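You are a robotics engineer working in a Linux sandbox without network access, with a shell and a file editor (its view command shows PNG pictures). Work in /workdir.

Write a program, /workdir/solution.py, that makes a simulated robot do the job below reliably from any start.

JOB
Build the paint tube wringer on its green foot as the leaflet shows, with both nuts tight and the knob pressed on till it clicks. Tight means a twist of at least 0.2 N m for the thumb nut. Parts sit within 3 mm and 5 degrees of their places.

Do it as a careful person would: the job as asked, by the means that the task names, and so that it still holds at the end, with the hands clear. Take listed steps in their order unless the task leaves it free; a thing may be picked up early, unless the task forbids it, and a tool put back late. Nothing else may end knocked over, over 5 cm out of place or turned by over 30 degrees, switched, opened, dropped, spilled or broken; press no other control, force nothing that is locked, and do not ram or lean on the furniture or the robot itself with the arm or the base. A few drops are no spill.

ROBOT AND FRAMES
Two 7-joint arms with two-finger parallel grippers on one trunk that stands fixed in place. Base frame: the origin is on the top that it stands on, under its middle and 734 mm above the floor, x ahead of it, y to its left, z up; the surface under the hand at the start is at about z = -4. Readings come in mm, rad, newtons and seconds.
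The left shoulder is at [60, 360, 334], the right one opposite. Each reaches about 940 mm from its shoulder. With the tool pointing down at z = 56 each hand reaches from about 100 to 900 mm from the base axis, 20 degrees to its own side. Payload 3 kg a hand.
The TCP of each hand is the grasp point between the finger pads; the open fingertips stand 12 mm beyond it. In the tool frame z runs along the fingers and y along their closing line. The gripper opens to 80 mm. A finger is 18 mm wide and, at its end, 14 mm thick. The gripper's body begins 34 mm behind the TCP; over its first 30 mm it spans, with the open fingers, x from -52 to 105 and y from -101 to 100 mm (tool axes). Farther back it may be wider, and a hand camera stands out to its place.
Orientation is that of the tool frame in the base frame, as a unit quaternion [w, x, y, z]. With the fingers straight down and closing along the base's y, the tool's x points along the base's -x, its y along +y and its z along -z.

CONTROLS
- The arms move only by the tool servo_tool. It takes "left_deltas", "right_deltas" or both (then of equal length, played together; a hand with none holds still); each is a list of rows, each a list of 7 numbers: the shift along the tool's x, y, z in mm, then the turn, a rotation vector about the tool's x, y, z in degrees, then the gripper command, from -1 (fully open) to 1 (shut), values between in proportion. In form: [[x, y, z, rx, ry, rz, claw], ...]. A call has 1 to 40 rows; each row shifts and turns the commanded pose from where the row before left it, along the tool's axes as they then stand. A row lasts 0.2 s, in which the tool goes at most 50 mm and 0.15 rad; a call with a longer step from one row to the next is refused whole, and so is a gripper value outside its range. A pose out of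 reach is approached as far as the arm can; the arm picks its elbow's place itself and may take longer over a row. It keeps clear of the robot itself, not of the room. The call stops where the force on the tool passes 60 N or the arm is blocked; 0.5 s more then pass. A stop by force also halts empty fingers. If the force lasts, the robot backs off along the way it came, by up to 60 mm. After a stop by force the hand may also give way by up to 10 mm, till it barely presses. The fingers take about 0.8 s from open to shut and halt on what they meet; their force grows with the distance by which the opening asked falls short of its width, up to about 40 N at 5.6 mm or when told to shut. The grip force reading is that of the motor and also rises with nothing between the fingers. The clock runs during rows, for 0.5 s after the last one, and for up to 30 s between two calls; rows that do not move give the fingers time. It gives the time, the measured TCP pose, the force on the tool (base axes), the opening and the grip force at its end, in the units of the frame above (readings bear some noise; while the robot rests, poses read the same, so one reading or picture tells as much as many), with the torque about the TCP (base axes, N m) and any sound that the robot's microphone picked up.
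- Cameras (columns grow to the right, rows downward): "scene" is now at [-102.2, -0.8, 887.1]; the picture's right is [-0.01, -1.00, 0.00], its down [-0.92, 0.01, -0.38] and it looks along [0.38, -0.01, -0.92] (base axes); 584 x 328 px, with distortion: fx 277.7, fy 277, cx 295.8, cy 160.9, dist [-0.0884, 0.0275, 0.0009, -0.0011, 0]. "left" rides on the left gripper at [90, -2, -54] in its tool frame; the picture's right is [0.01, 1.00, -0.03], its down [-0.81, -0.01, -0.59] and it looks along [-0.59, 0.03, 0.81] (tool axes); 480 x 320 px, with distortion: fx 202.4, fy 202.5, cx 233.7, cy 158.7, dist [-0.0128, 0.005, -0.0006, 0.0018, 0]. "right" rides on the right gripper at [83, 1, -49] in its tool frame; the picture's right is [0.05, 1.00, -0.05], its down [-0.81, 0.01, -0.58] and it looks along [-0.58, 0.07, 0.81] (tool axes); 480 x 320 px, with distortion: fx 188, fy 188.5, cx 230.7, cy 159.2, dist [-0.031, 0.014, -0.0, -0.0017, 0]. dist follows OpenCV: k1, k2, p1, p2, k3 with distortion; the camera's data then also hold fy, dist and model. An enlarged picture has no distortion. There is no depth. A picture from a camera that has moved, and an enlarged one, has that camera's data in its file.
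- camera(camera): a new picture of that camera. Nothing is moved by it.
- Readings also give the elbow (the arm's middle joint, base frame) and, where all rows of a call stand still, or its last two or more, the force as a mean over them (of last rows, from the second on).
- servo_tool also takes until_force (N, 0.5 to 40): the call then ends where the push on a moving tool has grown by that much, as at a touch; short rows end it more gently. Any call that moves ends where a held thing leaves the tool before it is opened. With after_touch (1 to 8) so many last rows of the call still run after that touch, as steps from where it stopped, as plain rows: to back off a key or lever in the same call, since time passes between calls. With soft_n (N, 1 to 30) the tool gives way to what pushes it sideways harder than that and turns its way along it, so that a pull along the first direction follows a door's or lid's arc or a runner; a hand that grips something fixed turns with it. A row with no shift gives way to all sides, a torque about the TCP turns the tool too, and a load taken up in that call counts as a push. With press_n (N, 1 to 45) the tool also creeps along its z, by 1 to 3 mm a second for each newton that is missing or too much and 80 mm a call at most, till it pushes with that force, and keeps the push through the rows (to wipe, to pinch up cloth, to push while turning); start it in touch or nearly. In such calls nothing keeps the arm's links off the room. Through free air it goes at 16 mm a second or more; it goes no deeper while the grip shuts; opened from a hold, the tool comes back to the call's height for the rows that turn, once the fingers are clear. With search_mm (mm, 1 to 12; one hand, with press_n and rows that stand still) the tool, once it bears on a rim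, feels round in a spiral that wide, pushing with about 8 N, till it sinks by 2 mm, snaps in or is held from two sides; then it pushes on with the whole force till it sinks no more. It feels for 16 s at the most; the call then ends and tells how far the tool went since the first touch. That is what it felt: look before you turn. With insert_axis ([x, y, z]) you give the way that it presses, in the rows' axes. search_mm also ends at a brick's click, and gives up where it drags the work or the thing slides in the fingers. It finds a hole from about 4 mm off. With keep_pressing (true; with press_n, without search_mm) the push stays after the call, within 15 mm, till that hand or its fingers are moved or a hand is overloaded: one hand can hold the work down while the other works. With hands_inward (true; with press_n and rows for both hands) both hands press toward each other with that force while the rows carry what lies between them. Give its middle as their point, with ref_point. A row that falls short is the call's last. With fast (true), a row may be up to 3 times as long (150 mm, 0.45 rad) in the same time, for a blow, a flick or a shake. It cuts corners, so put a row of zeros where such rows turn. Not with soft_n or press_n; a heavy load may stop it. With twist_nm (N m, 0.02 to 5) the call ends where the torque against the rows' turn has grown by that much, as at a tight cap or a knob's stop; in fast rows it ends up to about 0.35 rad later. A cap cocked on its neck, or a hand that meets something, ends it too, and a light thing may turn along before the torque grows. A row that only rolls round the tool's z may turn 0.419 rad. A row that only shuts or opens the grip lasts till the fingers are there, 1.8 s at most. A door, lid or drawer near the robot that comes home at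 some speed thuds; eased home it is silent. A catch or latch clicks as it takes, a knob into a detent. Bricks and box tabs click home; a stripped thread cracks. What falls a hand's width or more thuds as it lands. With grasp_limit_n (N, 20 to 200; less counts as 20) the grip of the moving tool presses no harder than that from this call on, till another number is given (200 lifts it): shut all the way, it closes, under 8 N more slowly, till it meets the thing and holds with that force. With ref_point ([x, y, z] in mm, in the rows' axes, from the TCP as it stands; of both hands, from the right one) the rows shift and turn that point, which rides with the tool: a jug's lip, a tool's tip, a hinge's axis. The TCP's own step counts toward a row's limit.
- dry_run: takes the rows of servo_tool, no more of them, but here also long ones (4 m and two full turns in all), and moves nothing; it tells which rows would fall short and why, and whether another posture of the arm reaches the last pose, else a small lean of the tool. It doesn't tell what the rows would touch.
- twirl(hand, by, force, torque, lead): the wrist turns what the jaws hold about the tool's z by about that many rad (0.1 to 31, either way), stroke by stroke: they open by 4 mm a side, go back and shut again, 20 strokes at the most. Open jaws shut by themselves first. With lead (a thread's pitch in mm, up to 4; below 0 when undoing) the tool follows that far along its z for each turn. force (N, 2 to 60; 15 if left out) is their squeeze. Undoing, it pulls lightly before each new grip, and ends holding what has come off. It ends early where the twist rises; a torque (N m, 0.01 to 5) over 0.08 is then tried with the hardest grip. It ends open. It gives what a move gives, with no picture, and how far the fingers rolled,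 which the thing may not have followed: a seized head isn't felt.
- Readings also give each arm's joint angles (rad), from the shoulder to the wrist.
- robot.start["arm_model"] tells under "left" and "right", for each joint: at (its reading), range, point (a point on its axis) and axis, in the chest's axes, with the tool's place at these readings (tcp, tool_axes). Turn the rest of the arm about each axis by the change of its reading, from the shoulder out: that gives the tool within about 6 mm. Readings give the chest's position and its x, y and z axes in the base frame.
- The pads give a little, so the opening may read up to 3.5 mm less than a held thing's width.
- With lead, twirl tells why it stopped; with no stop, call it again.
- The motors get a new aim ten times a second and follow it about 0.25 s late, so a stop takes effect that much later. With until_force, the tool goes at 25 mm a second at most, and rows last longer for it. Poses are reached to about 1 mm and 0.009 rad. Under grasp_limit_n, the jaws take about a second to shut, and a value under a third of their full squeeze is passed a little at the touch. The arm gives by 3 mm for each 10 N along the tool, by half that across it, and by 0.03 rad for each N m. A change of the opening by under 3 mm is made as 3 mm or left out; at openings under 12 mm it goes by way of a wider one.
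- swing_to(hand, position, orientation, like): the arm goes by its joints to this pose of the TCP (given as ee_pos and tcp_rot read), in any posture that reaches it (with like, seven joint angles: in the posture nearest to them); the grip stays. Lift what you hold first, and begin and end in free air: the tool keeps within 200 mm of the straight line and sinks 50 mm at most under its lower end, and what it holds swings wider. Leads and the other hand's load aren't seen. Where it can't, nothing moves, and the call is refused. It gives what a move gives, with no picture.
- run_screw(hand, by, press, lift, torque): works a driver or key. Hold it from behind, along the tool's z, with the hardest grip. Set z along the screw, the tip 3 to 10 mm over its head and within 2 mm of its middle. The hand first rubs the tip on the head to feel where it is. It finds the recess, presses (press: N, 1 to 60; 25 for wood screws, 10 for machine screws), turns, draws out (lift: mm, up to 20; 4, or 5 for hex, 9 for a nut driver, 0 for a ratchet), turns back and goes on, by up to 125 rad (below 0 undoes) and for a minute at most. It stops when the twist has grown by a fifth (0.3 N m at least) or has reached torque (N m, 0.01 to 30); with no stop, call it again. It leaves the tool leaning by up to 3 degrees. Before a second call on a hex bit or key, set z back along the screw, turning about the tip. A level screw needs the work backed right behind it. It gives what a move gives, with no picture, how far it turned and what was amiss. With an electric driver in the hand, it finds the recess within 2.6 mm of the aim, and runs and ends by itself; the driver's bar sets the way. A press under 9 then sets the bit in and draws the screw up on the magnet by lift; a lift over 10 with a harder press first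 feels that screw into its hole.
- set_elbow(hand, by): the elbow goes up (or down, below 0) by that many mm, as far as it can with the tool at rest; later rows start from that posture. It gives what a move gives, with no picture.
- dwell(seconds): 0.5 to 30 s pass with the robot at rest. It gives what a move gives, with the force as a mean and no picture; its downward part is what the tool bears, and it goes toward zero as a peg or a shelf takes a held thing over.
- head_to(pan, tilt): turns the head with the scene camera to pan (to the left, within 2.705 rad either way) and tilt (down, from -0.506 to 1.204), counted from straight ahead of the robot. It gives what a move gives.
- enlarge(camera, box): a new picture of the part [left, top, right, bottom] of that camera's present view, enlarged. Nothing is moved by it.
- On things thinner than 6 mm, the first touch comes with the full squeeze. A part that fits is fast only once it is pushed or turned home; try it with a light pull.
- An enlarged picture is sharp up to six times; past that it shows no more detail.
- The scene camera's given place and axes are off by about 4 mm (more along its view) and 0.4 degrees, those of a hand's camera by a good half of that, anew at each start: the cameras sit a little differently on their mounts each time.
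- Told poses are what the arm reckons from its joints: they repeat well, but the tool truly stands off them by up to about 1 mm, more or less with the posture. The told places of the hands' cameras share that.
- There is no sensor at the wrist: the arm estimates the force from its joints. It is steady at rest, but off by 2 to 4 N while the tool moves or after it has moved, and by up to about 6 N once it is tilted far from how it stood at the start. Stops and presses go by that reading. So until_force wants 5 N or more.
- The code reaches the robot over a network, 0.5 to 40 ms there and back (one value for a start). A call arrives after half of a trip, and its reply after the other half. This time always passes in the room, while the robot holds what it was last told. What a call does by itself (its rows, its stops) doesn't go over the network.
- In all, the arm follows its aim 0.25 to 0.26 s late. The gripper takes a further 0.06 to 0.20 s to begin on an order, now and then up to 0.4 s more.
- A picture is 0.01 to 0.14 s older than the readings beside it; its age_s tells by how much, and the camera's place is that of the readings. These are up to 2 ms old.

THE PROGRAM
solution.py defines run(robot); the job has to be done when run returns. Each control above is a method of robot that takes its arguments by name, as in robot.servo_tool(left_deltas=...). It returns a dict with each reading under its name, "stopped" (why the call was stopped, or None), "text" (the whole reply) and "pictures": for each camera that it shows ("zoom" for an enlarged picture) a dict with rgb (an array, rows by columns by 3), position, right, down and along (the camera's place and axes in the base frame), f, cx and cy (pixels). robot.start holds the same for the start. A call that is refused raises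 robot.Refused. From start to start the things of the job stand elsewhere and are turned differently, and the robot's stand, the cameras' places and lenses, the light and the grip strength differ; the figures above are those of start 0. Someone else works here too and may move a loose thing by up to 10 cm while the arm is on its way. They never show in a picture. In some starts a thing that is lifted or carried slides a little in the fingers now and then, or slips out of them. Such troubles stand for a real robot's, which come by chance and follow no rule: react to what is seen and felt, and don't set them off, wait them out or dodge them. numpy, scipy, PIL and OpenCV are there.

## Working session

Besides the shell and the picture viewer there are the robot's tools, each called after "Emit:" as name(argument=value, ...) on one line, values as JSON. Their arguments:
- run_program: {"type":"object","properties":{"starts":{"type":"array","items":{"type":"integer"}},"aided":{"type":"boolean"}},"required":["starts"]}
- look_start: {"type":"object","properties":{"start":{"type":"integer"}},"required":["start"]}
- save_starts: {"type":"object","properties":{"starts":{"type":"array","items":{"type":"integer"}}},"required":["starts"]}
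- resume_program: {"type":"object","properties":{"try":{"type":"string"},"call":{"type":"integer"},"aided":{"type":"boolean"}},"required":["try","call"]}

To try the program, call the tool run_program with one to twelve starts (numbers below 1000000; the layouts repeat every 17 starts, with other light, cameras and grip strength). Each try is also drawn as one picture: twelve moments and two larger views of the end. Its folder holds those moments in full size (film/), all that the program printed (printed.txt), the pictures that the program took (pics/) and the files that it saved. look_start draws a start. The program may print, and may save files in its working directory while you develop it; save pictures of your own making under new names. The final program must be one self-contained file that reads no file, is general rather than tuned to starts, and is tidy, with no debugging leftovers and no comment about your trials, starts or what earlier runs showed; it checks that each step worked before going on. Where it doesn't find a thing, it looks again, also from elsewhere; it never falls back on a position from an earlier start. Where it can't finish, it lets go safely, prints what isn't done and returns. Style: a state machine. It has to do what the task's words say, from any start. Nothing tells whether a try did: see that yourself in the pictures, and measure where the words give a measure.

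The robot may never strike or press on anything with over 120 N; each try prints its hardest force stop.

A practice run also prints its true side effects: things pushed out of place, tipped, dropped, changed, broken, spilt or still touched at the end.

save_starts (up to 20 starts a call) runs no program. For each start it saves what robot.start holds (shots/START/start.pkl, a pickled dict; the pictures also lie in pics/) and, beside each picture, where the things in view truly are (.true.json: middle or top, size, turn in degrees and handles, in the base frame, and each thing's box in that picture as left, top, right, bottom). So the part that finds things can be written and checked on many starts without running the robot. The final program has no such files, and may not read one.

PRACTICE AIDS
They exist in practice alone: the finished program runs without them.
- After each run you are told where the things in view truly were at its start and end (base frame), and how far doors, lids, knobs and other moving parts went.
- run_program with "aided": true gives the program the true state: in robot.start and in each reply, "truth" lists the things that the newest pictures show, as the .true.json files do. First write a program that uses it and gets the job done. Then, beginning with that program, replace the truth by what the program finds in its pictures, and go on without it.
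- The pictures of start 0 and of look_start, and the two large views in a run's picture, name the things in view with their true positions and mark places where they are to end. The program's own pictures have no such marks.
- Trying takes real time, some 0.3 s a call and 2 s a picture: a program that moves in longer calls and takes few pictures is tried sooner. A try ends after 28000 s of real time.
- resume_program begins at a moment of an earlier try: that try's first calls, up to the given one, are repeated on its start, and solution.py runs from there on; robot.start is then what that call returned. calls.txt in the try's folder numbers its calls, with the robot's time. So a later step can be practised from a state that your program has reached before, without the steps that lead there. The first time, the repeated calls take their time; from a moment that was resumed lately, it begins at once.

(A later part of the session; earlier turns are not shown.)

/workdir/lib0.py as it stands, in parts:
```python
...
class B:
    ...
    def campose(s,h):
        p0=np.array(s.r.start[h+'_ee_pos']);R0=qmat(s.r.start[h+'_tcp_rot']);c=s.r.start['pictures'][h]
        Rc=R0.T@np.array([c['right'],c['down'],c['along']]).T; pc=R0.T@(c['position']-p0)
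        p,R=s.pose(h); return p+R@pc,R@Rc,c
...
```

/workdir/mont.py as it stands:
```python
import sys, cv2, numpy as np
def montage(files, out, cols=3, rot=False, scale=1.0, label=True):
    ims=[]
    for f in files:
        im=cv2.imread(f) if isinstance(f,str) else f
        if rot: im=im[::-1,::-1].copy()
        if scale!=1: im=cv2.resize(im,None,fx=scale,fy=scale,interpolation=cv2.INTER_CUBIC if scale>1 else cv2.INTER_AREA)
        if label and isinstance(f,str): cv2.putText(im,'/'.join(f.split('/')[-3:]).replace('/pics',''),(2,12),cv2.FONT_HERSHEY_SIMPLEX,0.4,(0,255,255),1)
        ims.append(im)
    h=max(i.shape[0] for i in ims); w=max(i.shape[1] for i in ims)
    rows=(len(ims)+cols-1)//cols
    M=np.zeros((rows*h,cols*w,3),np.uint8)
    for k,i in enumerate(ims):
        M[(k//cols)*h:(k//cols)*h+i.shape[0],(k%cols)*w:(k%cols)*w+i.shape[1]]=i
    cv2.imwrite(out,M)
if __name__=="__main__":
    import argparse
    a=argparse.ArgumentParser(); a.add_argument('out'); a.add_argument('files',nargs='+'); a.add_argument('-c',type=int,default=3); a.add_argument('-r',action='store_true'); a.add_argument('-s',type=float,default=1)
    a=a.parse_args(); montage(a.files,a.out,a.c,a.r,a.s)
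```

```bash
mkdir -p /workdir/src; cd /workdir; cat > src/a_geom.py <<'EOF'
"""Builds the paint tube wringer on its green foot.

The parts are found by colour, measured by fitting edge models to enlarged pictures, and moved along
paths that are checked against a model of the scene. A state machine takes them in the leaflet's order.
Lengths are in mm and angles in rad; a pose is a 4 x 4 matrix in the base frame unless said otherwise.
"""
import itertools
import math

import cv2
import numpy as np
from scipy import ndimage
from scipy.spatial.transform import Rotation

HANDS = ("left", "right")
X, Y, Z = np.eye(3)
DEG = math.pi / 180


# ---------------------------------------------------------------------------------------- geometry

def shift(x=0.0, y=0.0, z=0.0):
    pose = np.eye(4)
    pose[:3, 3] = x, y, z
    return pose


def turn(vector):
    pose = np.eye(4)
    pose[:3, :3] = cv2.Rodrigues(np.asarray(vector, float))[0]
    return pose


def frame(axes, origin=(0, 0, 0)):
    """The pose with these axes as its columns, made exactly orthogonal."""
    u, _, vt = np.linalg.svd(np.asarray(axes, float))
    pose = shift(*origin)
    pose[:3, :3] = u @ vt
    return pose


def inverse(pose):
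    result = np.eye(4)
    result[:3, :3] = pose[:3, :3].T
    result[:3, 3] = -pose[:3, :3].T @ pose[:3, 3]
    return result


def apply(pose, points):
    return np.asarray(points, float) @ pose[:3, :3].T + pose[:3, 3]


def unit(vectors):
    return vectors / (np.linalg.norm(vectors, axis=-1, keepdims=True) + 1e-12)


def turn_between(a, b):
    """The rotation vector, in base axes, that turns pose a as pose b is turned."""
    return Rotation.from_matrix(b[:3, :3] @ a[:3, :3].T).as_rotvec()


def nudged(pose, step=(0, 0, 0), rotation=(0, 0, 0)):
    """The pose shifted, and turned about its own origin, both in base axes."""
    result = turn(rotation) @ pose
    result[:3, 3] = pose[:3, 3] + step
    return result


def distance(a, b):
    return float(np.linalg.norm(a[:3, 3] - b[:3, 3]))


class Solid:
    """A box or, if round, a cylinder about its z, given by its middle's pose and its half sizes."""

    def __init__(self, pose, half, is_round=False):
        self.pose, self.half, self.is_round = pose, np.asarray(half, float), is_round

    def moved(self, pose):
        return Solid(pose @ self.pose, self.half, self.is_round)

    def local(self, points):
        return (points - self.pose[:3, 3]) @ self.pose[:3, :3]

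    def gap(self, points):
        """Signed distance of the points from the surface."""
        p = np.abs(self.local(points))
        if self.is_round:
            q = np.stack([np.hypot(p[..., 0], p[..., 1]), p[..., 2]], -1) - self.half[1:]
        else:
            q = p - self.half
        return np.linalg.norm(np.maximum(q, 0), axis=-1) + np.minimum(q.max(-1), 0)

    def hides(self, eye, points, grow):
        """Which of the points the solid, grown by that much, hides from the eye."""
        half = np.maximum(self.half + grow, 1e-3)
        start = self.local(eye)
        ray = self.local(points) - start + 1e-9
        low, high = (-half - start) / ray, (half - start) / ray
        enter, leave = np.minimum(low, high), np.maximum(low, high)
        if self.is_round:
            a, b = (ray[:, :2] ** 2).sum(1), ray[:, :2] @ start[:2]
            root = np.sqrt(np.maximum(b * b - a * (start[:2] @ start[:2] - half[0] ** 2), 0))
            enter[:, 0], leave[:, 0] = (-b - root) / a, (-b + root) / a
        return np.maximum(enter.max(1), 0) < np.minimum(leave.min(1), 1)


def box(low, high):
    low, high = np.asarray(low, float), np.asarray(high, float)
    return Solid(shift(*(low + high) / 2), np.abs(high - low) / 2)


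def rod(x, y, radius, bottom, top):
    return Solid(shift(x, y, (bottom + top) / 2), (radius, radius, abs(top - bottom) / 2), True)


class Shape:
    """A rigid thing in its own frame: its solids, and points along the edges that show in a picture."""

    def __init__(self, solids, spacing):
        self.solids, self.spacing = solids, spacing
        self.edges = np.zeros((0, 6))       # point, tangent
        self.flanks = np.zeros((0, 5))      # point on an axis along z, radius, growth of the radius

    def steps(self, length, least=2):
        count = max(least, round(length / self.spacing))
        return (np.arange(count) + 0.5) / count

    def line(self, *corners):
        for a, b in zip(np.array(corners, float), np.array(corners[1:], float)):
            t = self.steps(np.linalg.norm(b - a))[:, None]
            self.edges = np.vstack([self.edges, np.hstack([a + t * (b - a), unit(b - a) + 0 * t])])

    def rectangle(self, x0, x1, y0, y1, z):
        self.line((x0, y0, z), (x1, y0, z), (x1, y1, z), (x0, y1, z), (x0, y0, z))

    def arc(self, middle, radius, u=X, v=Y, start=0.0, end=2 * math.pi):
        angle = start + (end - start) * self.steps(radius * (end - start), round(2.5 * (end - start)))[:, None]
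        points = middle + radius * (np.cos(angle) * u + np.sin(angle) * v)
        self.edges = np.vstack([self.edges, np.hstack([points, np.cos(angle) * v - np.sin(angle) * u])])

    def lathe(self, x, y, *profile):
        """The outline of a turned surface, from (z, radius) pairs."""
        for (z0, r0), (z1, r1) in zip(profile, profile[1:]):
            rows = [(x, y, z0 + t * (z1 - z0), r0 + t * (r1 - r0), (r1 - r0) / (z1 - z0))
                    for t in self.steps(abs(z1 - z0))]
            self.flanks = np.vstack([self.flanks, rows])

    def scaled(self, factor):
        result = Shape([Solid(nudged(s.pose, (factor - 1) * s.pose[:3, 3]), factor * s.half, s.is_round)
                        for s in self.solids], self.spacing)
        result.edges = self.edges * ([factor] * 3 + [1] * 3)
        result.flanks = self.flanks * ([factor] * 4 + [1])
        return result

    def at(self, pose):
        return [solid.moved(pose) for solid in self.solids]

    def outline(self, eye):
        """Points and tangents of the edges that show from the eye, all in the shape's frame."""
        middle, radius, growth = self.flanks[:, :3], self.flanks[:, 3], self.flanks[:, 4]
        sight = eye - middle
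        cosine = (radius + growth * sight[:, 2]) / (np.hypot(sight[:, 0], sight[:, 1]) + 1e-9)
        rows = [self.edges]
        for side in (-1, 1):
            angle = np.arctan2(sight[:, 1], sight[:, 0]) + side * np.arccos(np.clip(cosine, -1, 1))
            out = np.stack([np.cos(angle), np.sin(angle), 0 * angle], -1)
            flank = np.hstack([middle + radius[:, None] * out, unit(Z + growth[:, None] * out)])
            rows.append(flank[np.abs(cosine) < 1])
        rows = np.vstack(rows)
        for solid in self.solids:
            rows = rows[~solid.hides(eye, rows[:, :3], -0.2)]
        return rows[:, :3], rows[:, 3:]

EOF
cat > src/c_vision.py <<'EOF'

# ---------------------------------------------------------------------------------------- edge fitting

class View:
    """A picture without distortion, its camera's pose, and the solids known to stand before it."""

    def __init__(self, picture, pose, blockers=()):
        self.rgb, self.pose, self.blockers = np.asarray(picture["rgb"]), pose, list(blockers)
        self.f, self.centre = picture["f"], np.array([picture["cx"], picture["cy"]])
        self.eye = pose[:3, 3]
        self.size = np.array(self.rgb.shape[1::-1])
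        smooth = cv2.GaussianBlur(self.rgb.astype(np.float32), (0, 0), 0.8)
        self.slopes = [cv2.Scharr(smooth, -1, *order, scale=1 / 32) for order in ((1, 0), (0, 1))]
        grain = float(np.median(np.linalg.norm(self.slopes[0][::3, ::3], axis=2)))
        self.faint = 2.5 * grain + 0.02 * cv2.blur(smooth.mean(2), (9, 9))

    def project(self, points):
        local = (points - self.eye) @ self.pose[:3, :3]
        depth = np.maximum(local[..., 2:], 1.0)
        return self.f * local[..., :2] / depth + self.centre

    def rays(self, pixels):
        flat = (np.asarray(pixels, float) - self.centre) / self.f
        return unit(flat @ self.pose[:3, :2].T + self.pose[:3, 2])

    def on_level(self, pixels, height):
        rays = self.rays(pixels)
        return self.eye + rays * (height - self.eye[2]) / np.minimum(rays[..., 2:], -1e-3)

    def pixels_per_mm(self, point):
        return self.f / max((point - self.eye) @ self.pose[:3, 2], 1.0)

    def shows(self, points, blockers=()):
        pixels = self.project(points)
        shown = ((pixels > 3) & (pixels < self.size - 4)).all(1)
        for solid in [*self.blockers, *blockers]:
            shown &= ~solid.hides(self.eye, points, 0.5)
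        return shown

    def trace(self, shape, pose, blockers=()):
        """The visible edge points of the shape, with their pixels and their normals in the picture."""
        points, tangents = shape.outline(apply(inverse(pose), self.eye))
        points, tangents = apply(pose, points), tangents @ pose[:3, :3].T
        shown = self.shows(points, blockers)
        points, tangents = points[shown], tangents[shown]
        pixels = self.project(points)
        along = unit(self.project(points + 0.1 * tangents) - pixels)
        return points, pixels, along[:, ::-1] * (1, -1)

    def edges_across(self, pixels, normals, reach):
        """Offsets and strengths (0 to 1) of the picture's edges that cross each normal."""
        offsets = np.arange(-reach - 1, reach + 2, dtype=float)
        spots = (pixels[:, None] + offsets[:, None] * normals[:, None]).astype(np.float32)
        gx, gy, faint = [cv2.remap(image, spots, None, cv2.INTER_LINEAR, borderMode=cv2.BORDER_REPLICATE)
                         for image in (*self.slopes, self.faint)]
        across = np.linalg.norm(gx * normals[:, None, :1] + gy * normals[:, None, 1:], axis=2)
        aligned = across ** 2 / ((gx ** 2 + gy ** 2).sum(2) + 1e-6)
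        before, here, after = across[:, :-2], across[:, 1:-1], across[:, 2:]
        strength = (across ** 2 / (across ** 2 + faint ** 2 + 1e-6)) ** 2 * np.clip((aligned - 0.7) / 0.2, 0, 1)
        fine = np.clip(0.5 * (after - before) / (2 * here - before - after + 1e-6), -0.5, 0.5)
        return offsets[1:-1] + fine, strength[:, 1:-1] * ((here >= before) & (here > after))

    def sensitivity(self, points, pixels, normals):
        """By how many pixels each point moves along its normal for 1 mm along each base axis."""
        depth = (points - self.eye) @ self.pose[:3, 2]
        local = np.column_stack([self.f * normals, -((pixels - self.centre) * normals).sum(1)])
        return local @ self.pose[:3, :3].T / depth[:, None]


def support(shape, pose, views, blockers=(), slack=0.25):
    """The share of the shape's visible edges that the pictures bear out; 0 if too few are in sight."""
    found = []
    for view in views:
        _, pixels, normals = view.trace(shape, pose, blockers)
        if len(pixels):
            near = max(0.9, slack * view.pixels_per_mm(pose[:3, 3]))
            offsets, strength = view.edges_across(pixels, normals, math.ceil(near))
            found.extend(np.minimum(2 * (strength * (np.abs(offsets) < near)).max(1), 1))
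    return float(np.sum(found) / max(len(found), 30))


def fit(shape, pose, views, doubt, blockers=(), reach=3.0):
    """Draws the shape onto the pictures' edges from within `reach` mm; gives its pose and its growth.

    `doubt` has as columns the ways in which the pose may be off, each as shift (3), turn (3), growth (1).
    """
    state, first, growth = np.zeros(doubt.shape[1]), pose, 1.0
    for span in (reach, reach / 2, reach / 4, 0.0):
        rows, offsets, strengths, spans = [], [], [], []
        pixel_spans = [max(3, round(span * view.pixels_per_mm(pose[:3, 3]))) for view in views]
        for view, pixel_span in zip(views, pixel_spans):
            points, pixels, normals = view.trace(shape.scaled(growth), pose, blockers)
            if len(points):
                pull, arm = view.sensitivity(points, pixels, normals), points - pose[:3, 3]
                rows.append(np.column_stack([pull, np.cross(arm, pull), (arm * pull).sum(1)]) @ doubt)
                offset, strength = view.edges_across(pixels, normals, min(max(pixel_spans), 80))
                offsets.append(offset)
                strengths.append(strength)
                spans.append(np.full(len(points), pixel_span))
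        if not rows:
            break
        rows, offsets, strengths, spans = map(np.concatenate, (rows, offsets, strengths, spans))
        offsets = offsets + (rows @ state)[:, None]
        for share in np.geomspace(0.5, 0.17, 8):
            width = share * spans
            weights = strengths * np.exp(-0.5 * ((offsets - (rows @ state)[:, None]) / width[:, None]) ** 2)
            total = weights.sum(1)
            wanted = (weights * offsets).sum(1) / (total + 1e-9)
            weighted = rows.T * (total / (total + 0.2) / (2.5 * width) ** 2)
            state = np.linalg.solve(weighted @ rows + np.eye(len(state)), weighted @ wanted)
        change = doubt @ state
        pose, growth = nudged(first, change[:3], change[3:6]), 1 + change[6]
    return pose, growth


def doubts(step, degrees, growth=0.0, axes=np.eye(4)):
    """The `doubt` of a fit, from shifts along and turns about the axes of a pose."""
    result = np.zeros((7, 7))
    result[:3, :3] = axes[:3, :3] * step
    result[3:6, 3:6] = axes[:3, :3] * np.multiply(degrees, DEG)
    result[6, 6] = growth
    return result

EOF
cat > build.py <<'EOF'
import glob,sys
def source(dev=True,upto='zzzz'):
    fs=[f for f in sorted(glob.glob('/workdir/src/*.py')) if (dev or 'zz_' not in f) and f.split('/')[-1]<upto]
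    return ''.join(open(f).read() for f in fs)
if __name__=='__main__':
    s=source('final' not in sys.argv)
    for a in sys.argv[1:]:
        if a.endswith('.py'): s+='\n'+open(a).read()
    open('/workdir/solution.py','w').write(s.rstrip('\n')+'\n'); compile(s,'solution.py','exec')
    open('/workdir/sol.py','w').write(source(False))
EOF
cat > dimfit.py <<'EOF'
# offline: fit free dimensions + pose (+ hand-eye) to several views
import pickle,numpy as np,cv2
from sol import *
from mont import montage
np.set_printoptions(precision=2,suppress=True,linewidth=160)
def campose(p): return frame(np.array([p['right'],p['down'],p['along']]).T,p['position'])
def draw(view,shape,pose,blockers=(),k=2,im=None,col=(0,255,0)):
    if im is None: im=cv2.resize(view.rgb[...,::-1],None,fx=k,fy=k,interpolation=cv2.INTER_CUBIC)
    for u in view.trace(shape,pose,blockers)[1]: cv2.circle(im,tuple(np.round(((u+.5)*k-.5)*8).astype(int).tolist()),8 if k>1 else 5,col,-1,cv2.LINE_AA,3)
    return im
def dimfit(make,dims,pose,pics,eye0=np.zeros(6),eyesig=(2,2,2,.2,.2,.2),scale=1,possig=(5,5,5,1,1,5),perview=0.25,spans=(1.5,1,.6,.4,.3,.3),dimsig=1.0,blk=None):
    names=list(dims); n=len(pics); nd=len(names)
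    sig=np.r_[possig,eyesig,[dimsig]*nd,[perview]*(3*n)]; x0=np.r_[np.zeros(6),eye0,[dims[k] for k in names],np.zeros(3*n)]; x=x0.copy()
    views=[View(p,campose(p),blk[i] if blk else ()) for i,p in enumerate(pics)]
    counts=[]
    def build(x,record=False):
        it=iter(counts); orig=Shape.steps
        def steps(self,l,least=2):
            if record: r=orig(self,l,least); counts.append(r); return r
            return next(it)
        Shape.steps=steps
        sh=make(**dict(zip(names,x[12:12+nd]))).scaled(scale); Shape.steps=orig
        for i,(v,p) in enumerate(zip(views,pics)):
            v.pose=nudged(campose(p)@shift(*x[6:9])@turn(x[9:12]*DEG),x[12+nd+3*i:15+nd+3*i]); v.eye=v.pose[:3,3]
        return sh,nudged(pose,x[:3],x[3:6]*DEG)
    build(x,True)
    def allpix(x):
        sh,P=build(x); sh.solids=[]
        return [v.project(apply(P,sh.outline(apply(inverse(P),v.eye))[0])) for v in views]
    from scipy.spatial import cKDTree
    for span in spans:
        sh,P=build(x); tr=[v.trace(sh,P) for v in views]; ppm=[v.pixels_per_mm(P[:3,3]) for v in views]
        ed=[v.edges_across(t[1],t[2],max(3,round(span*2*m))) for v,t,m in zip(views,tr,ppm)]
        J=[np.zeros((len(t[1]),len(x))) for t in tr]
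        for k in range(len(x)):
            d=np.zeros(len(x)); d[k]=1e-4
            for j,t,a in zip(J,tr,allpix(x+d)):
                dist,idx=cKDTree(a).query(t[1]); j[:,k]=((a[idx]-t[1])*t[2]).sum(1)/1e-4*(dist<.02)
        dx=np.zeros(len(x))
        for share in (1,.8,.6,.5,.5):
            H=np.diag(1/sig**2); g=-(x-x0)/sig**2; rs=[]
            for j,(o,s),m in zip(J,ed,ppm):
                w=max(.6,share*span*m*.6); W=s*np.exp(-.5*((o-(j@dx)[:,None])/w)**2); tot=W.sum(1); want=(W*o).sum(1)/(tot+1e-9); ww=tot/(tot+.2)/(2*w)**2
                H+=(j.T*ww)@j; g+=(j.T*ww)@want; rs.append(np.sqrt(np.average((want-j@dx)**2,weights=ww))/m)
            dx=np.linalg.solve(H,g)
        x+=dx
    sd=np.sqrt(np.diag(np.linalg.inv(H))); sh,P=build(x)
    return dict(dims={k:round(float(v),2) for k,v in zip(names,x[12:])},sd=sd[12:12+nd],eye=x[6:12],pose=P,shape=sh,views=views,rms=np.array(rs),per=x[12+nd:].reshape(-1,3),sup=[round(support(sh,P,[v]),2) for v in views])
def foot(hx,hy,px,py,r,h,sh,rs,hs,tr,ch,trs,chs,l0,l1,ly,lz,th=12):
    S=Shape([box((-hx,-hy,-th),(hx,hy,0))],2.5)
    S.rectangle(-hx,hx,-hy,hy,-0.3); S.rectangle(l0,l1,-ly,ly,lz)
    for sx,sy in itertools.product((-1,1),repeat=2):
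        x,y=sx*px,sy*py
        if sx==sy:
            S.solids+=[rod(x,y,r,0,h-ch)]; S.lathe(x,y,(8,r),(h-ch,r),(h,tr)); S.arc((x,y,h),tr)
        else:
            S.solids+=[rod(x,y,r,0,sh),rod(x,y,rs,sh-1,hs-chs)]; S.lathe(x,y,(8,r),(sh,r)); S.lathe(x,y,(sh+2,rs),(hs-chs,rs),(hs,trs)); S.arc((x,y,hs),trs)
    return S
def block(hx,hy,h,px,r,gw,gd,top=True,bottom=True):
    S=Shape([box((-hx,-hy,-h),(-gw,hy,h)),box((gw,-hy,-h),(hx,hy,h)),box((-hx,-hy,-h+gd*bottom),(hx,hy,h-gd*top))],1.5)
    R=(gw*gw+gd*gd)/(2*gd); a=math.acos((R-gd)/R)
    for s,g in ((1,top),(-1,bottom)):
        if g:
            S.rectangle(-hx,-gw,-hy,hy,s*h); S.rectangle(gw,hx,-hy,hy,s*h)
            for y in (-hy,hy): S.arc((0,y,s*(h+R-gd)),R,-s*Z,X,-a,a)
        else: S.rectangle(-hx,hx,-hy,hy,s*h)
        for x in (-px,px): S.arc((x,0,s*h),r)
    for x,y in itertools.product((-hx,hx),(-hy,hy)): S.line((x,y,-h),(x,y,h))
    return S
def show(r,tag):
    print(tag,r['dims'],'\n  sd',r['sd'],'eye',r['eye'],'p',r['pose'][:3,3],'rot',Rotation.from_matrix(r['pose'][:3,:3]).as_euler('xyz',degrees=True),'\n  rms',r['rms'],'sup',r['sup'])
EOF
python3 build.py; cat > /tmp/g.py <<'EOF'
from dimfit import *
L=pickle.load(open('runs/007_start0/log.pkl','rb'))
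s=136.3/145
r=dimfit(foot,dict(hx=57,hy=64.3,px=15,py=51.3,r=4,h=87,sh=84,rs=3,hs=103.3,tr=2.2,ch=3,trs=2,chs=2,l0=-51.9,l1=-35.8,ly=35,lz=.8),shift(343.15,10.76,8)@turn(-.09*Z),[e['pic'] for e in L[:18]],eye0=np.array([1.9,1.1,0,-.2,-.2,0]),scale=s,possig=(5,5,5,.1,.1,5))
show(r,'foot'); print(r['per'].T)
montage([draw(r['views'][i],r['shape'],r['pose']) for i in (0,2,7,15)],'/tmp/a.png',2)
EOF
PYTHONPATH=. python3 /tmp/g.py
```

```text
Traceback (most recent call last):
  File "/tmp/g.py", line 1, in <module>
    from dimfit import *
  File "/workdir/dimfit.py", line 2, in <module>
    import pickle,numpy as np,cv2
ModuleNotFoundError: No module named 'cv2'
```

View /tmp/a.png

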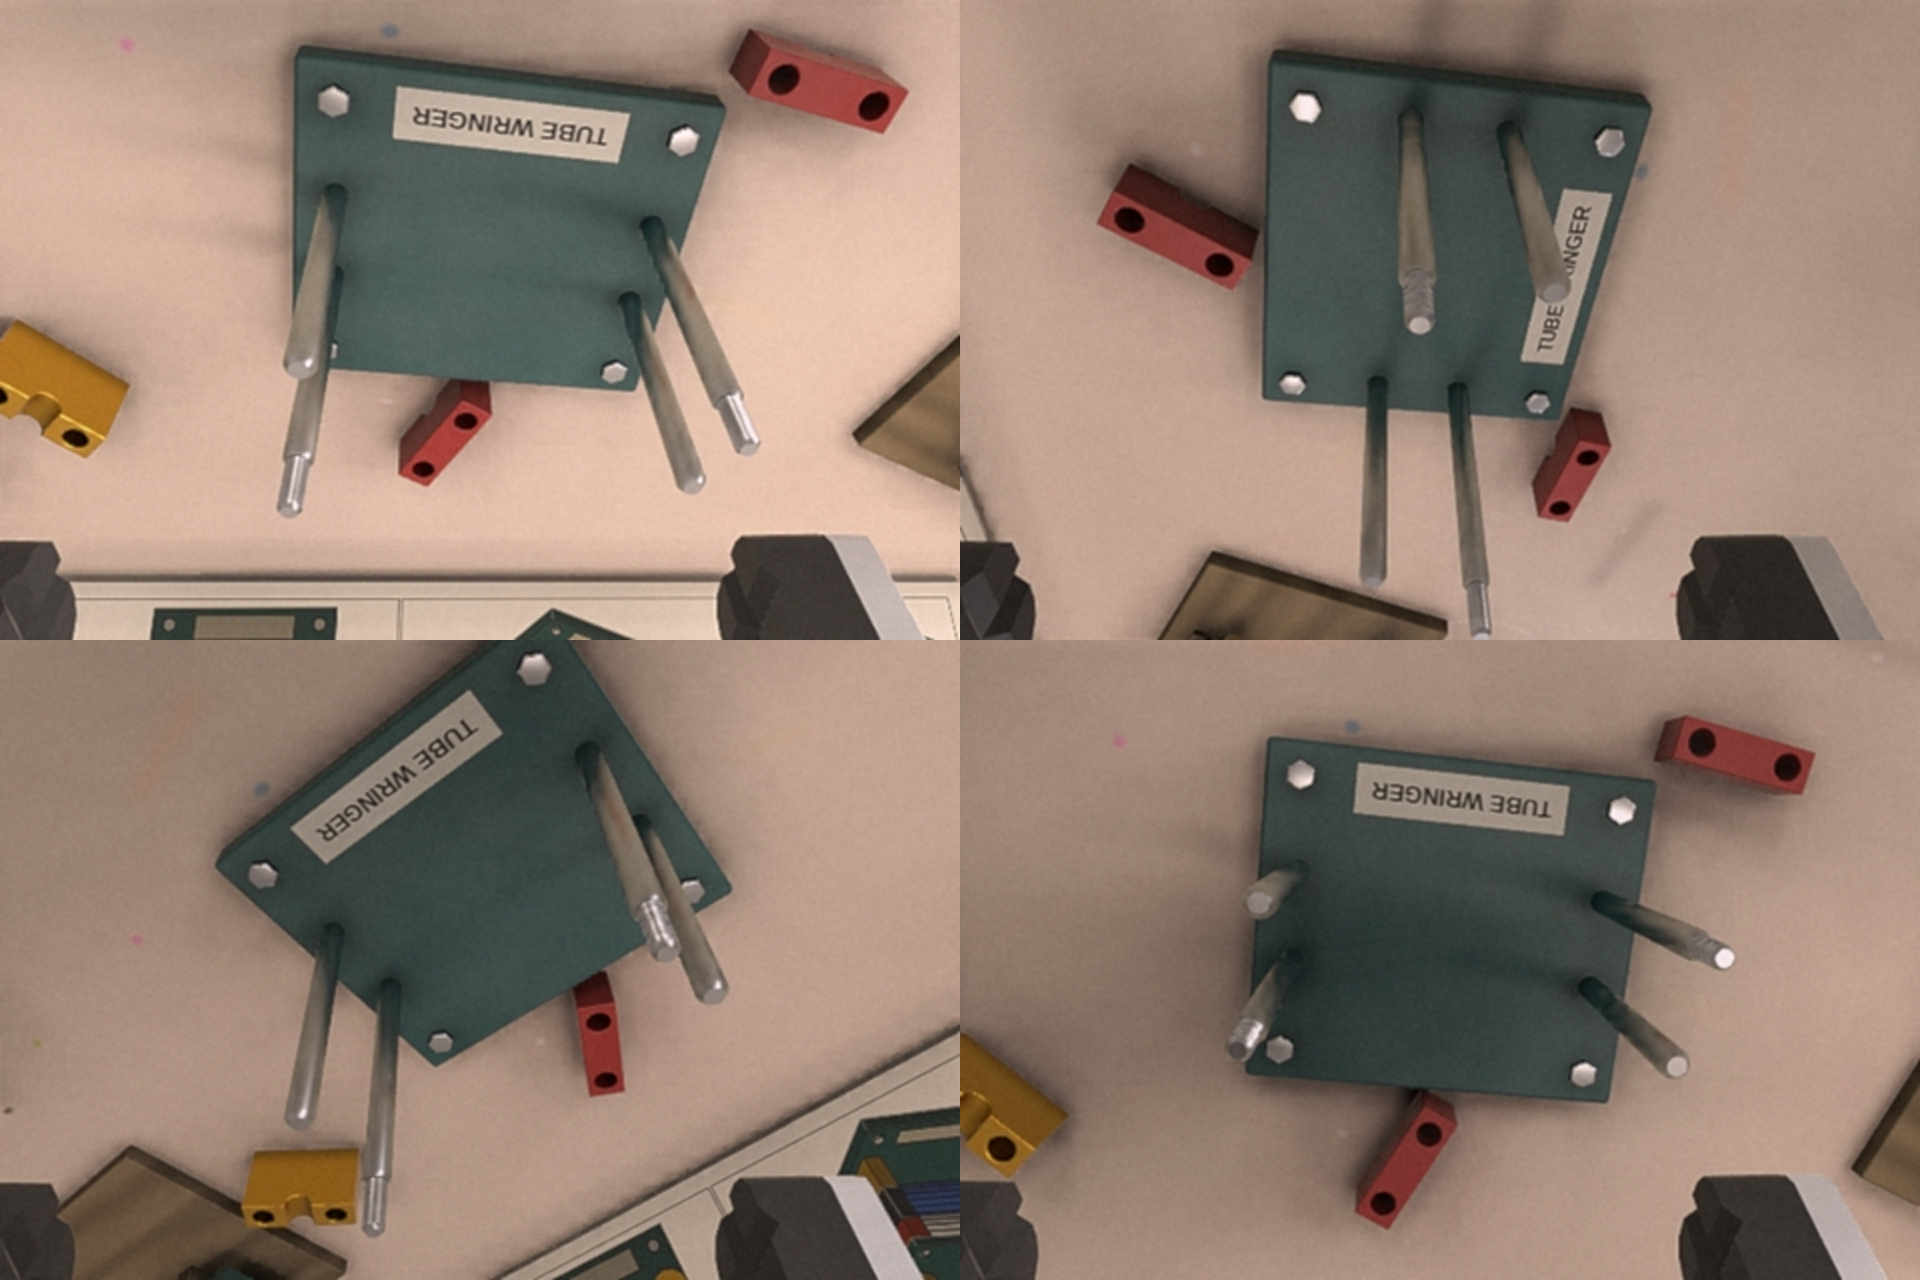

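```bash
cd /workdir; python3 - < /tmp/g.py; python3 mont.py /tmp/a.png /tmp/a.png -c 1 -s 0.7
```

```text
foot {'hx': 56.88, 'hy': 64.3, 'px': 14.94, 'py': 51.31, 'r': 3.96, 'h': 87.41, 'sh': 84.0, 'rs': 2.97, 'hs': 103.35, 'tr': 2.49, 'ch': 2.1, 'trs': 1.98, 'chs': 1.53, 'l0': -51.88, 'l1': -35.76, 'ly': 34.96, 'lz': 0.76} 
  sd [0.26 0.3  0.07 0.24 0.02 0.41 1.   0.02 0.48 0.02 0.14 0.02 0.13 0.25 0.17 0.18 0.11] eye [ 2.01  0.57  0.51 -0.35 -0.26 -0.13] p [343.16  10.86   8.17] rot [ 0.01 -0.03 -5.13] 
  rms [0.2  0.05 0.06 0.28 0.08 0.06 0.27 0.07 0.03 0.22 0.06 0.05 0.21 0.08 0.05 0.19 0.06 0.06] sup [0.88, 0.88, 0.91, 0.76, 0.85, 0.95, 0.81, 0.93, 0.94, 0.82, 0.84, 0.79, 0.84, 0.82, 0.96, 0.83, 0.78, 0.84]
[[ 0.1   0.03  0.03  0.02  0.06 -0.04 -0.16  0.04 -0.02 -0.09 -0.15 -0.13  0.15  0.   -0.03  0.15  0.01  0.01]
 [-0.01 -0.18 -0.2   0.04  0.02  0.02 -0.18 -0.03  0.01  0.01  0.03  0.04  0.27  0.04  0.18  0.1  -0.11 -0.06]
 [-0.01 -0.   -0.06  0.11 -0.03 -0.11  0.32  0.1   0.01 -0.04 -0.15 -0.16  0.01  0.01  0.01  0.07 -0.01 -0.05]]
```

View /tmp/a.png

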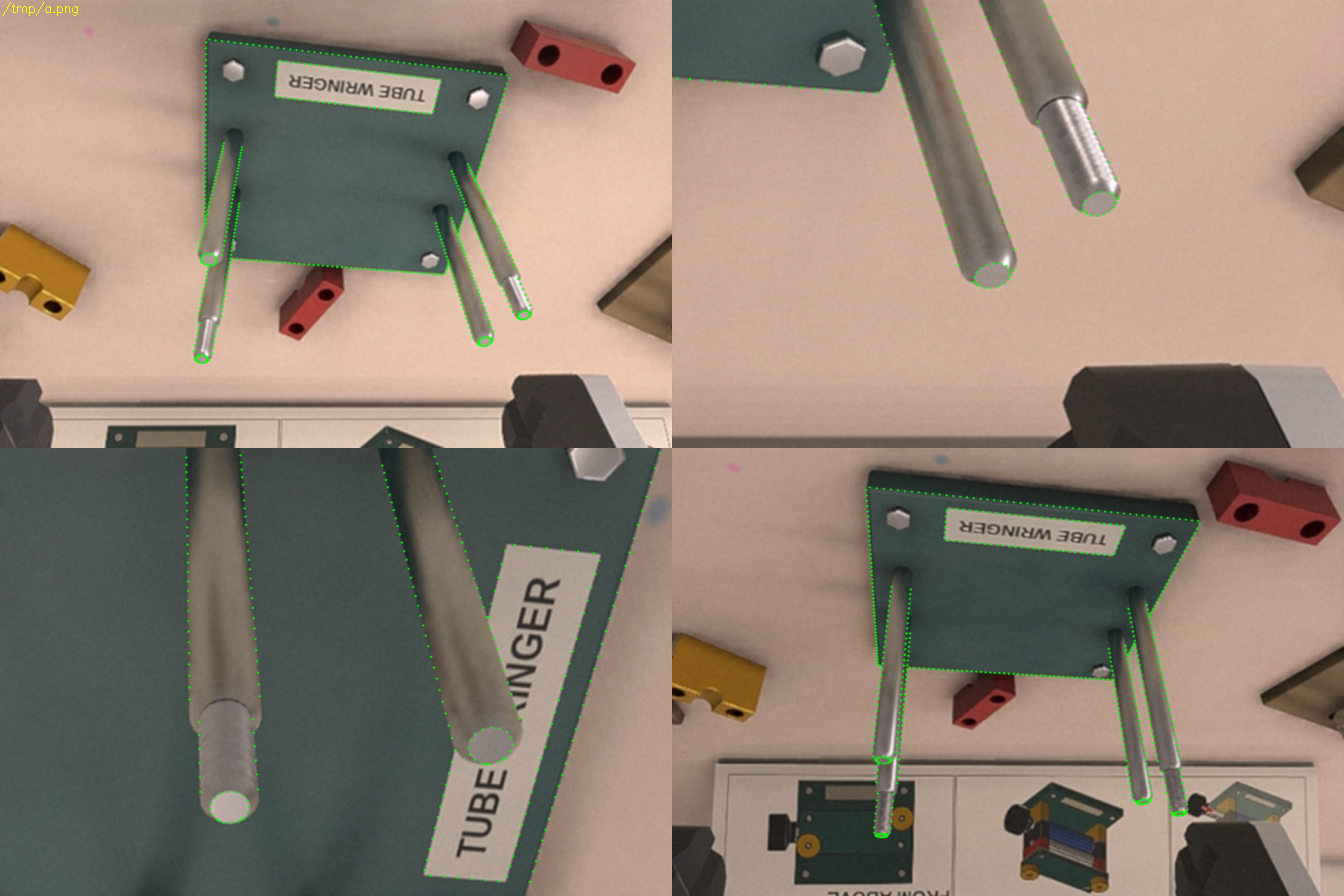

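```bash
cd /workdir; cat >> dimfit.py <<'EOF'
def plate(hx,hy,h,px,py,r):
    S=Shape([box((-hx,-hy,-h),(hx,hy,h))],2.5)
    for z in (-h,h):
        S.rectangle(-hx,hx,-hy,hy,z)
        for x,y in itertools.product((-px,px),(-py,py)): S.arc((x,y,z),r)
    return S
def nut(r,h,b):
    S=Shape([rod(0,0,r*.966,-h,h)],1.5)
    for z in (-h,h):
        S.line(*[(r*math.cos(k*30*DEG),r*math.sin(k*30*DEG),z) for k in range(13)]); S.arc((0,0,z),b)
    return S
def knob(r,z1,z2,rh,h,b,rb):
    S=Shape([rod(0,0,r-1,-h,z1),rod(0,0,rh,0,h)],1.5)
    S.lathe(0,0,(-h+1.5,r),(z1,r),(z2,rh),(h,rh)); S.arc((0,0,h),rh); S.arc((0,0,h),b); S.arc((0,0,z1),r-.3); S.arc((0,0,-h),rb); S.arc((0,0,z2),rh)
    return S
def roller(r,h,rs,a,b):
    S=Shape([rod(0,0,r,-h,h),rod(0,0,rs,-a,b)],2)
    S.lathe(0,0,(-h,r),(h,r)); S.lathe(0,0,(-a,rs),(-h,rs)); S.lathe(0,0,(h,rs),(b,rs))
    for z,q in ((-h,r-.5),(h,r-.5),(-a,rs),(b,rs)): S.arc((0,0,z),q)
    return S
EOF
cat > /tmp/g.py <<'EOF'
from dimfit import *
L=pickle.load(open('runs/007_start0/log.pkl','rb'))
s=136.3/145*51.31/51.5; print(s)
P=lambda t:[e['pic'] for e in L if e['tag'] in t]
E=np.array([2.01,.57,.51,-.35,-.26,-.13]); K=dict(eye0=E,eyesig=(.2,.2,.2,.05,.05,.05),scale=s,spans=(3,2,1.5,1,.6,.4,.3,.3),possig=(3,3,3,.1,.1,5),perview=.15)
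out=[]
def go(tag,mk,d,T,i=0,**k):
    r=dimfit(mk,d,T,P(tag),**{**K,**k}); show(r,tag); out.append(draw(r['views'][i],r['shape'],r['pose'],k=1)); return r
go(['saddle'],lambda **d:block(**d,bottom=False),dict(hx=23.2,hy=7,h=15,px=15,r=4.6,gw=5.5,gd=5),shift(399,-136,11)@turn(48*DEG*Z))
go(['spacer'],block,dict(hx=23.2,hy=7,h=15,px=15,r=4.6,gw=5.5,gd=5),shift(251,-183,11)@turn(-17*DEG*Z),1)
go(['plate'],plate,dict(hx=24.2,hy=62.5,h=4,px=15,py=51.5,r=4.7),shift(432,-255,18)@turn(1*DEG*Z))
go(['nut'],nut,dict(r=13.7,h=7,b=3.2),shift(270,-281,3)@turn(-48*DEG*Z))
go(['nut'],nut,dict(r=13.7,h=7,b=3.2),shift(270,-281,3)@turn(-33*DEG*Z))
go(['knob'],knob,dict(r=20.3,z1=4,z2=9,rh=11,h=15,b=4.7,rb=19.5),shift(401,-366,24)@turn(119*DEG*Z)@turn(90*DEG*Y),2,possig=(3,3,3,3,3,3))
K.update(eye0=np.zeros(6),eyesig=(2,2,2,.2,.2,.2))
r=go(['top'],lambda **d:block(**d,top=False),dict(hx=23.2,hy=7,h=10,px=15,r=4.6,gw=5.5,gd=5),shift(287,101,6)@turn(76*DEG*Z))
K.update(eye0=r['eye'],eyesig=(1,1,1,.2,.2,.2))
go(['drive','shaft'],roller,dict(r=13.8,h=43,rs=4.5,a=60.5,b=84.5),shift(386,268,17)@turn(-117*DEG*Z)@turn(90*DEG*Y)@shift(0,0,-11.5),possig=(3,3,3,3,3,3),dimsig=2)
go(['roller'],roller,dict(r=13.8,h=43,rs=4.5,a=60.5,b=60.5),shift(449,251,17)@turn(-117*DEG*Z)@turn(90*DEG*Y),possig=(3,3,3,3,3,3),dimsig=2)
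montage(out,'/tmp/a.png',3)
EOF
python3 - < /tmp/g.py
```

```text
0.9365320388349516
['saddle'] {'hx': 22.79, 'hy': 6.91, 'h': 14.7, 'px': 15.01, 'r': 4.58, 'gw': 5.48, 'gd': 5.32} 
  sd [0.05 0.02 0.05 0.04 0.02 0.03 0.1 ] eye [ 1.88  0.43  0.51 -0.31 -0.25 -0.12] p [ 399.34 -136.27   10.38] rot [-0.14  0.1  47.46] 
  rms [0.07 0.06 0.08 0.09] sup [0.98, 0.97, 0.88, 0.75]
['spacer'] {'hx': 22.82, 'hy': 6.76, 'h': 14.8, 'px': 15.0, 'r': 4.61, 'gw': 5.36, 'gd': 5.29} 
  sd [0.07 0.02 0.07 0.05 0.03 0.04 0.08] eye [ 1.95  0.56  0.48 -0.37 -0.2  -0.12] p [ 251.48 -182.45   10.88] rot [ -0.32  -0.01 -16.5 ] 
  rms [0.07 0.05 0.08] sup [0.9, 0.96, 0.89]
['plate'] {'hx': 23.83, 'hy': 61.8, 'h': 3.81, 'px': 14.99, 'py': 51.45, 'r': 4.69} 
  sd [0.06 0.15 0.09 0.06 0.13 0.04] eye [ 2.01  0.53  0.5  -0.35 -0.26 -0.13] p [ 431.64 -254.77   17.58] rot [-0.05 -0.01  1.13] 
  rms [0.08 0.12 0.09] sup [0.98, 0.92, 0.99]
['nut'] {'r': 13.48, 'h': 6.55, 'b': 3.3} 
  sd [0.05 0.08 0.04] eye [ 1.91  0.53  0.51 -0.34 -0.28 -0.13] p [ 270.49 -281.38    3.65] rot [ -0.     0.   -47.65] 
  rms [0.04 0.04] sup [0.88, 0.83]
['nut'] {'r': 13.49, 'h': 6.45, 'b': 3.3} 
  sd [0.05 0.09 0.04] eye [ 1.91  0.53  0.51 -0.34 -0.28 -0.13] p [ 270.49 -281.37    3.7 ] rot [  0.01   0.   -46.64] 
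  rms [0.05 0.05] sup [0.88, 0.83]
['knob'] {'r': 20.68, 'z1': 4.86, 'z2': 8.81, 'rh': 11.96, 'h': 14.8, 'b': 5.13, 'rb': 18.32} 
  sd [0.04 0.03 0.04 0.03 0.03 0.04 0.07] eye [ 1.96  0.5   0.51 -0.33 -0.28 -0.13] p [ 400.81 -365.72   23.9 ] rot [176.82  89.18 -57.71] 
  rms [0.07 0.1  0.07 0.07 0.07 0.1 ] sup [0.75, 0.72, 0.72, 0.75, 0.73, 0.63]
['top'] {'hx': 23.4, 'hy': 7.08, 'h': 9.97, 'px': 15.33, 'r': 4.63, 'gw': 5.64, 'gd': 5.41} 
  sd [0.24 0.07 0.11 0.16 0.05 0.12 0.14] eye [-0.99 -0.58  0.18 -0.35 -0.15 -0.08] p [287.04 100.94   4.56] rot [-0.02 -0.08 76.37] 
  rms [0.05 0.07 0.06] sup [0.97, 0.95, 0.95]
['drive', 'shaft'] {'r': 14.44, 'h': 43.88, 'rs': 4.58, 'a': 61.6, 'b': 84.49} 
  sd [0.09 0.27 0.04 0.41 0.52] eye [-2.    0.42  0.4  -0.41 -0.04  0.01] p [391.58 277.5   17.47] rot [  -0.12   89.71 -116.88] 
  rms [0.16 0.12 0.16 0.09] sup [0.82, 0.93, 0.72, 0.65]
['roller'] {'r': 14.36, 'h': 43.78, 'rs': 2.6, 'a': 61.13, 'b': 62.05} 
  sd [0.1  0.3  0.07 0.45 0.45] eye [-0.99  0.48  0.48 -0.28 -0.13 -0.03] p [449.28 250.46  17.6 ] rot [179.59  88.93  63.41] 
  rms [0.11 0.09 0.11] sup [0.77, 0.81, 0.69]
```

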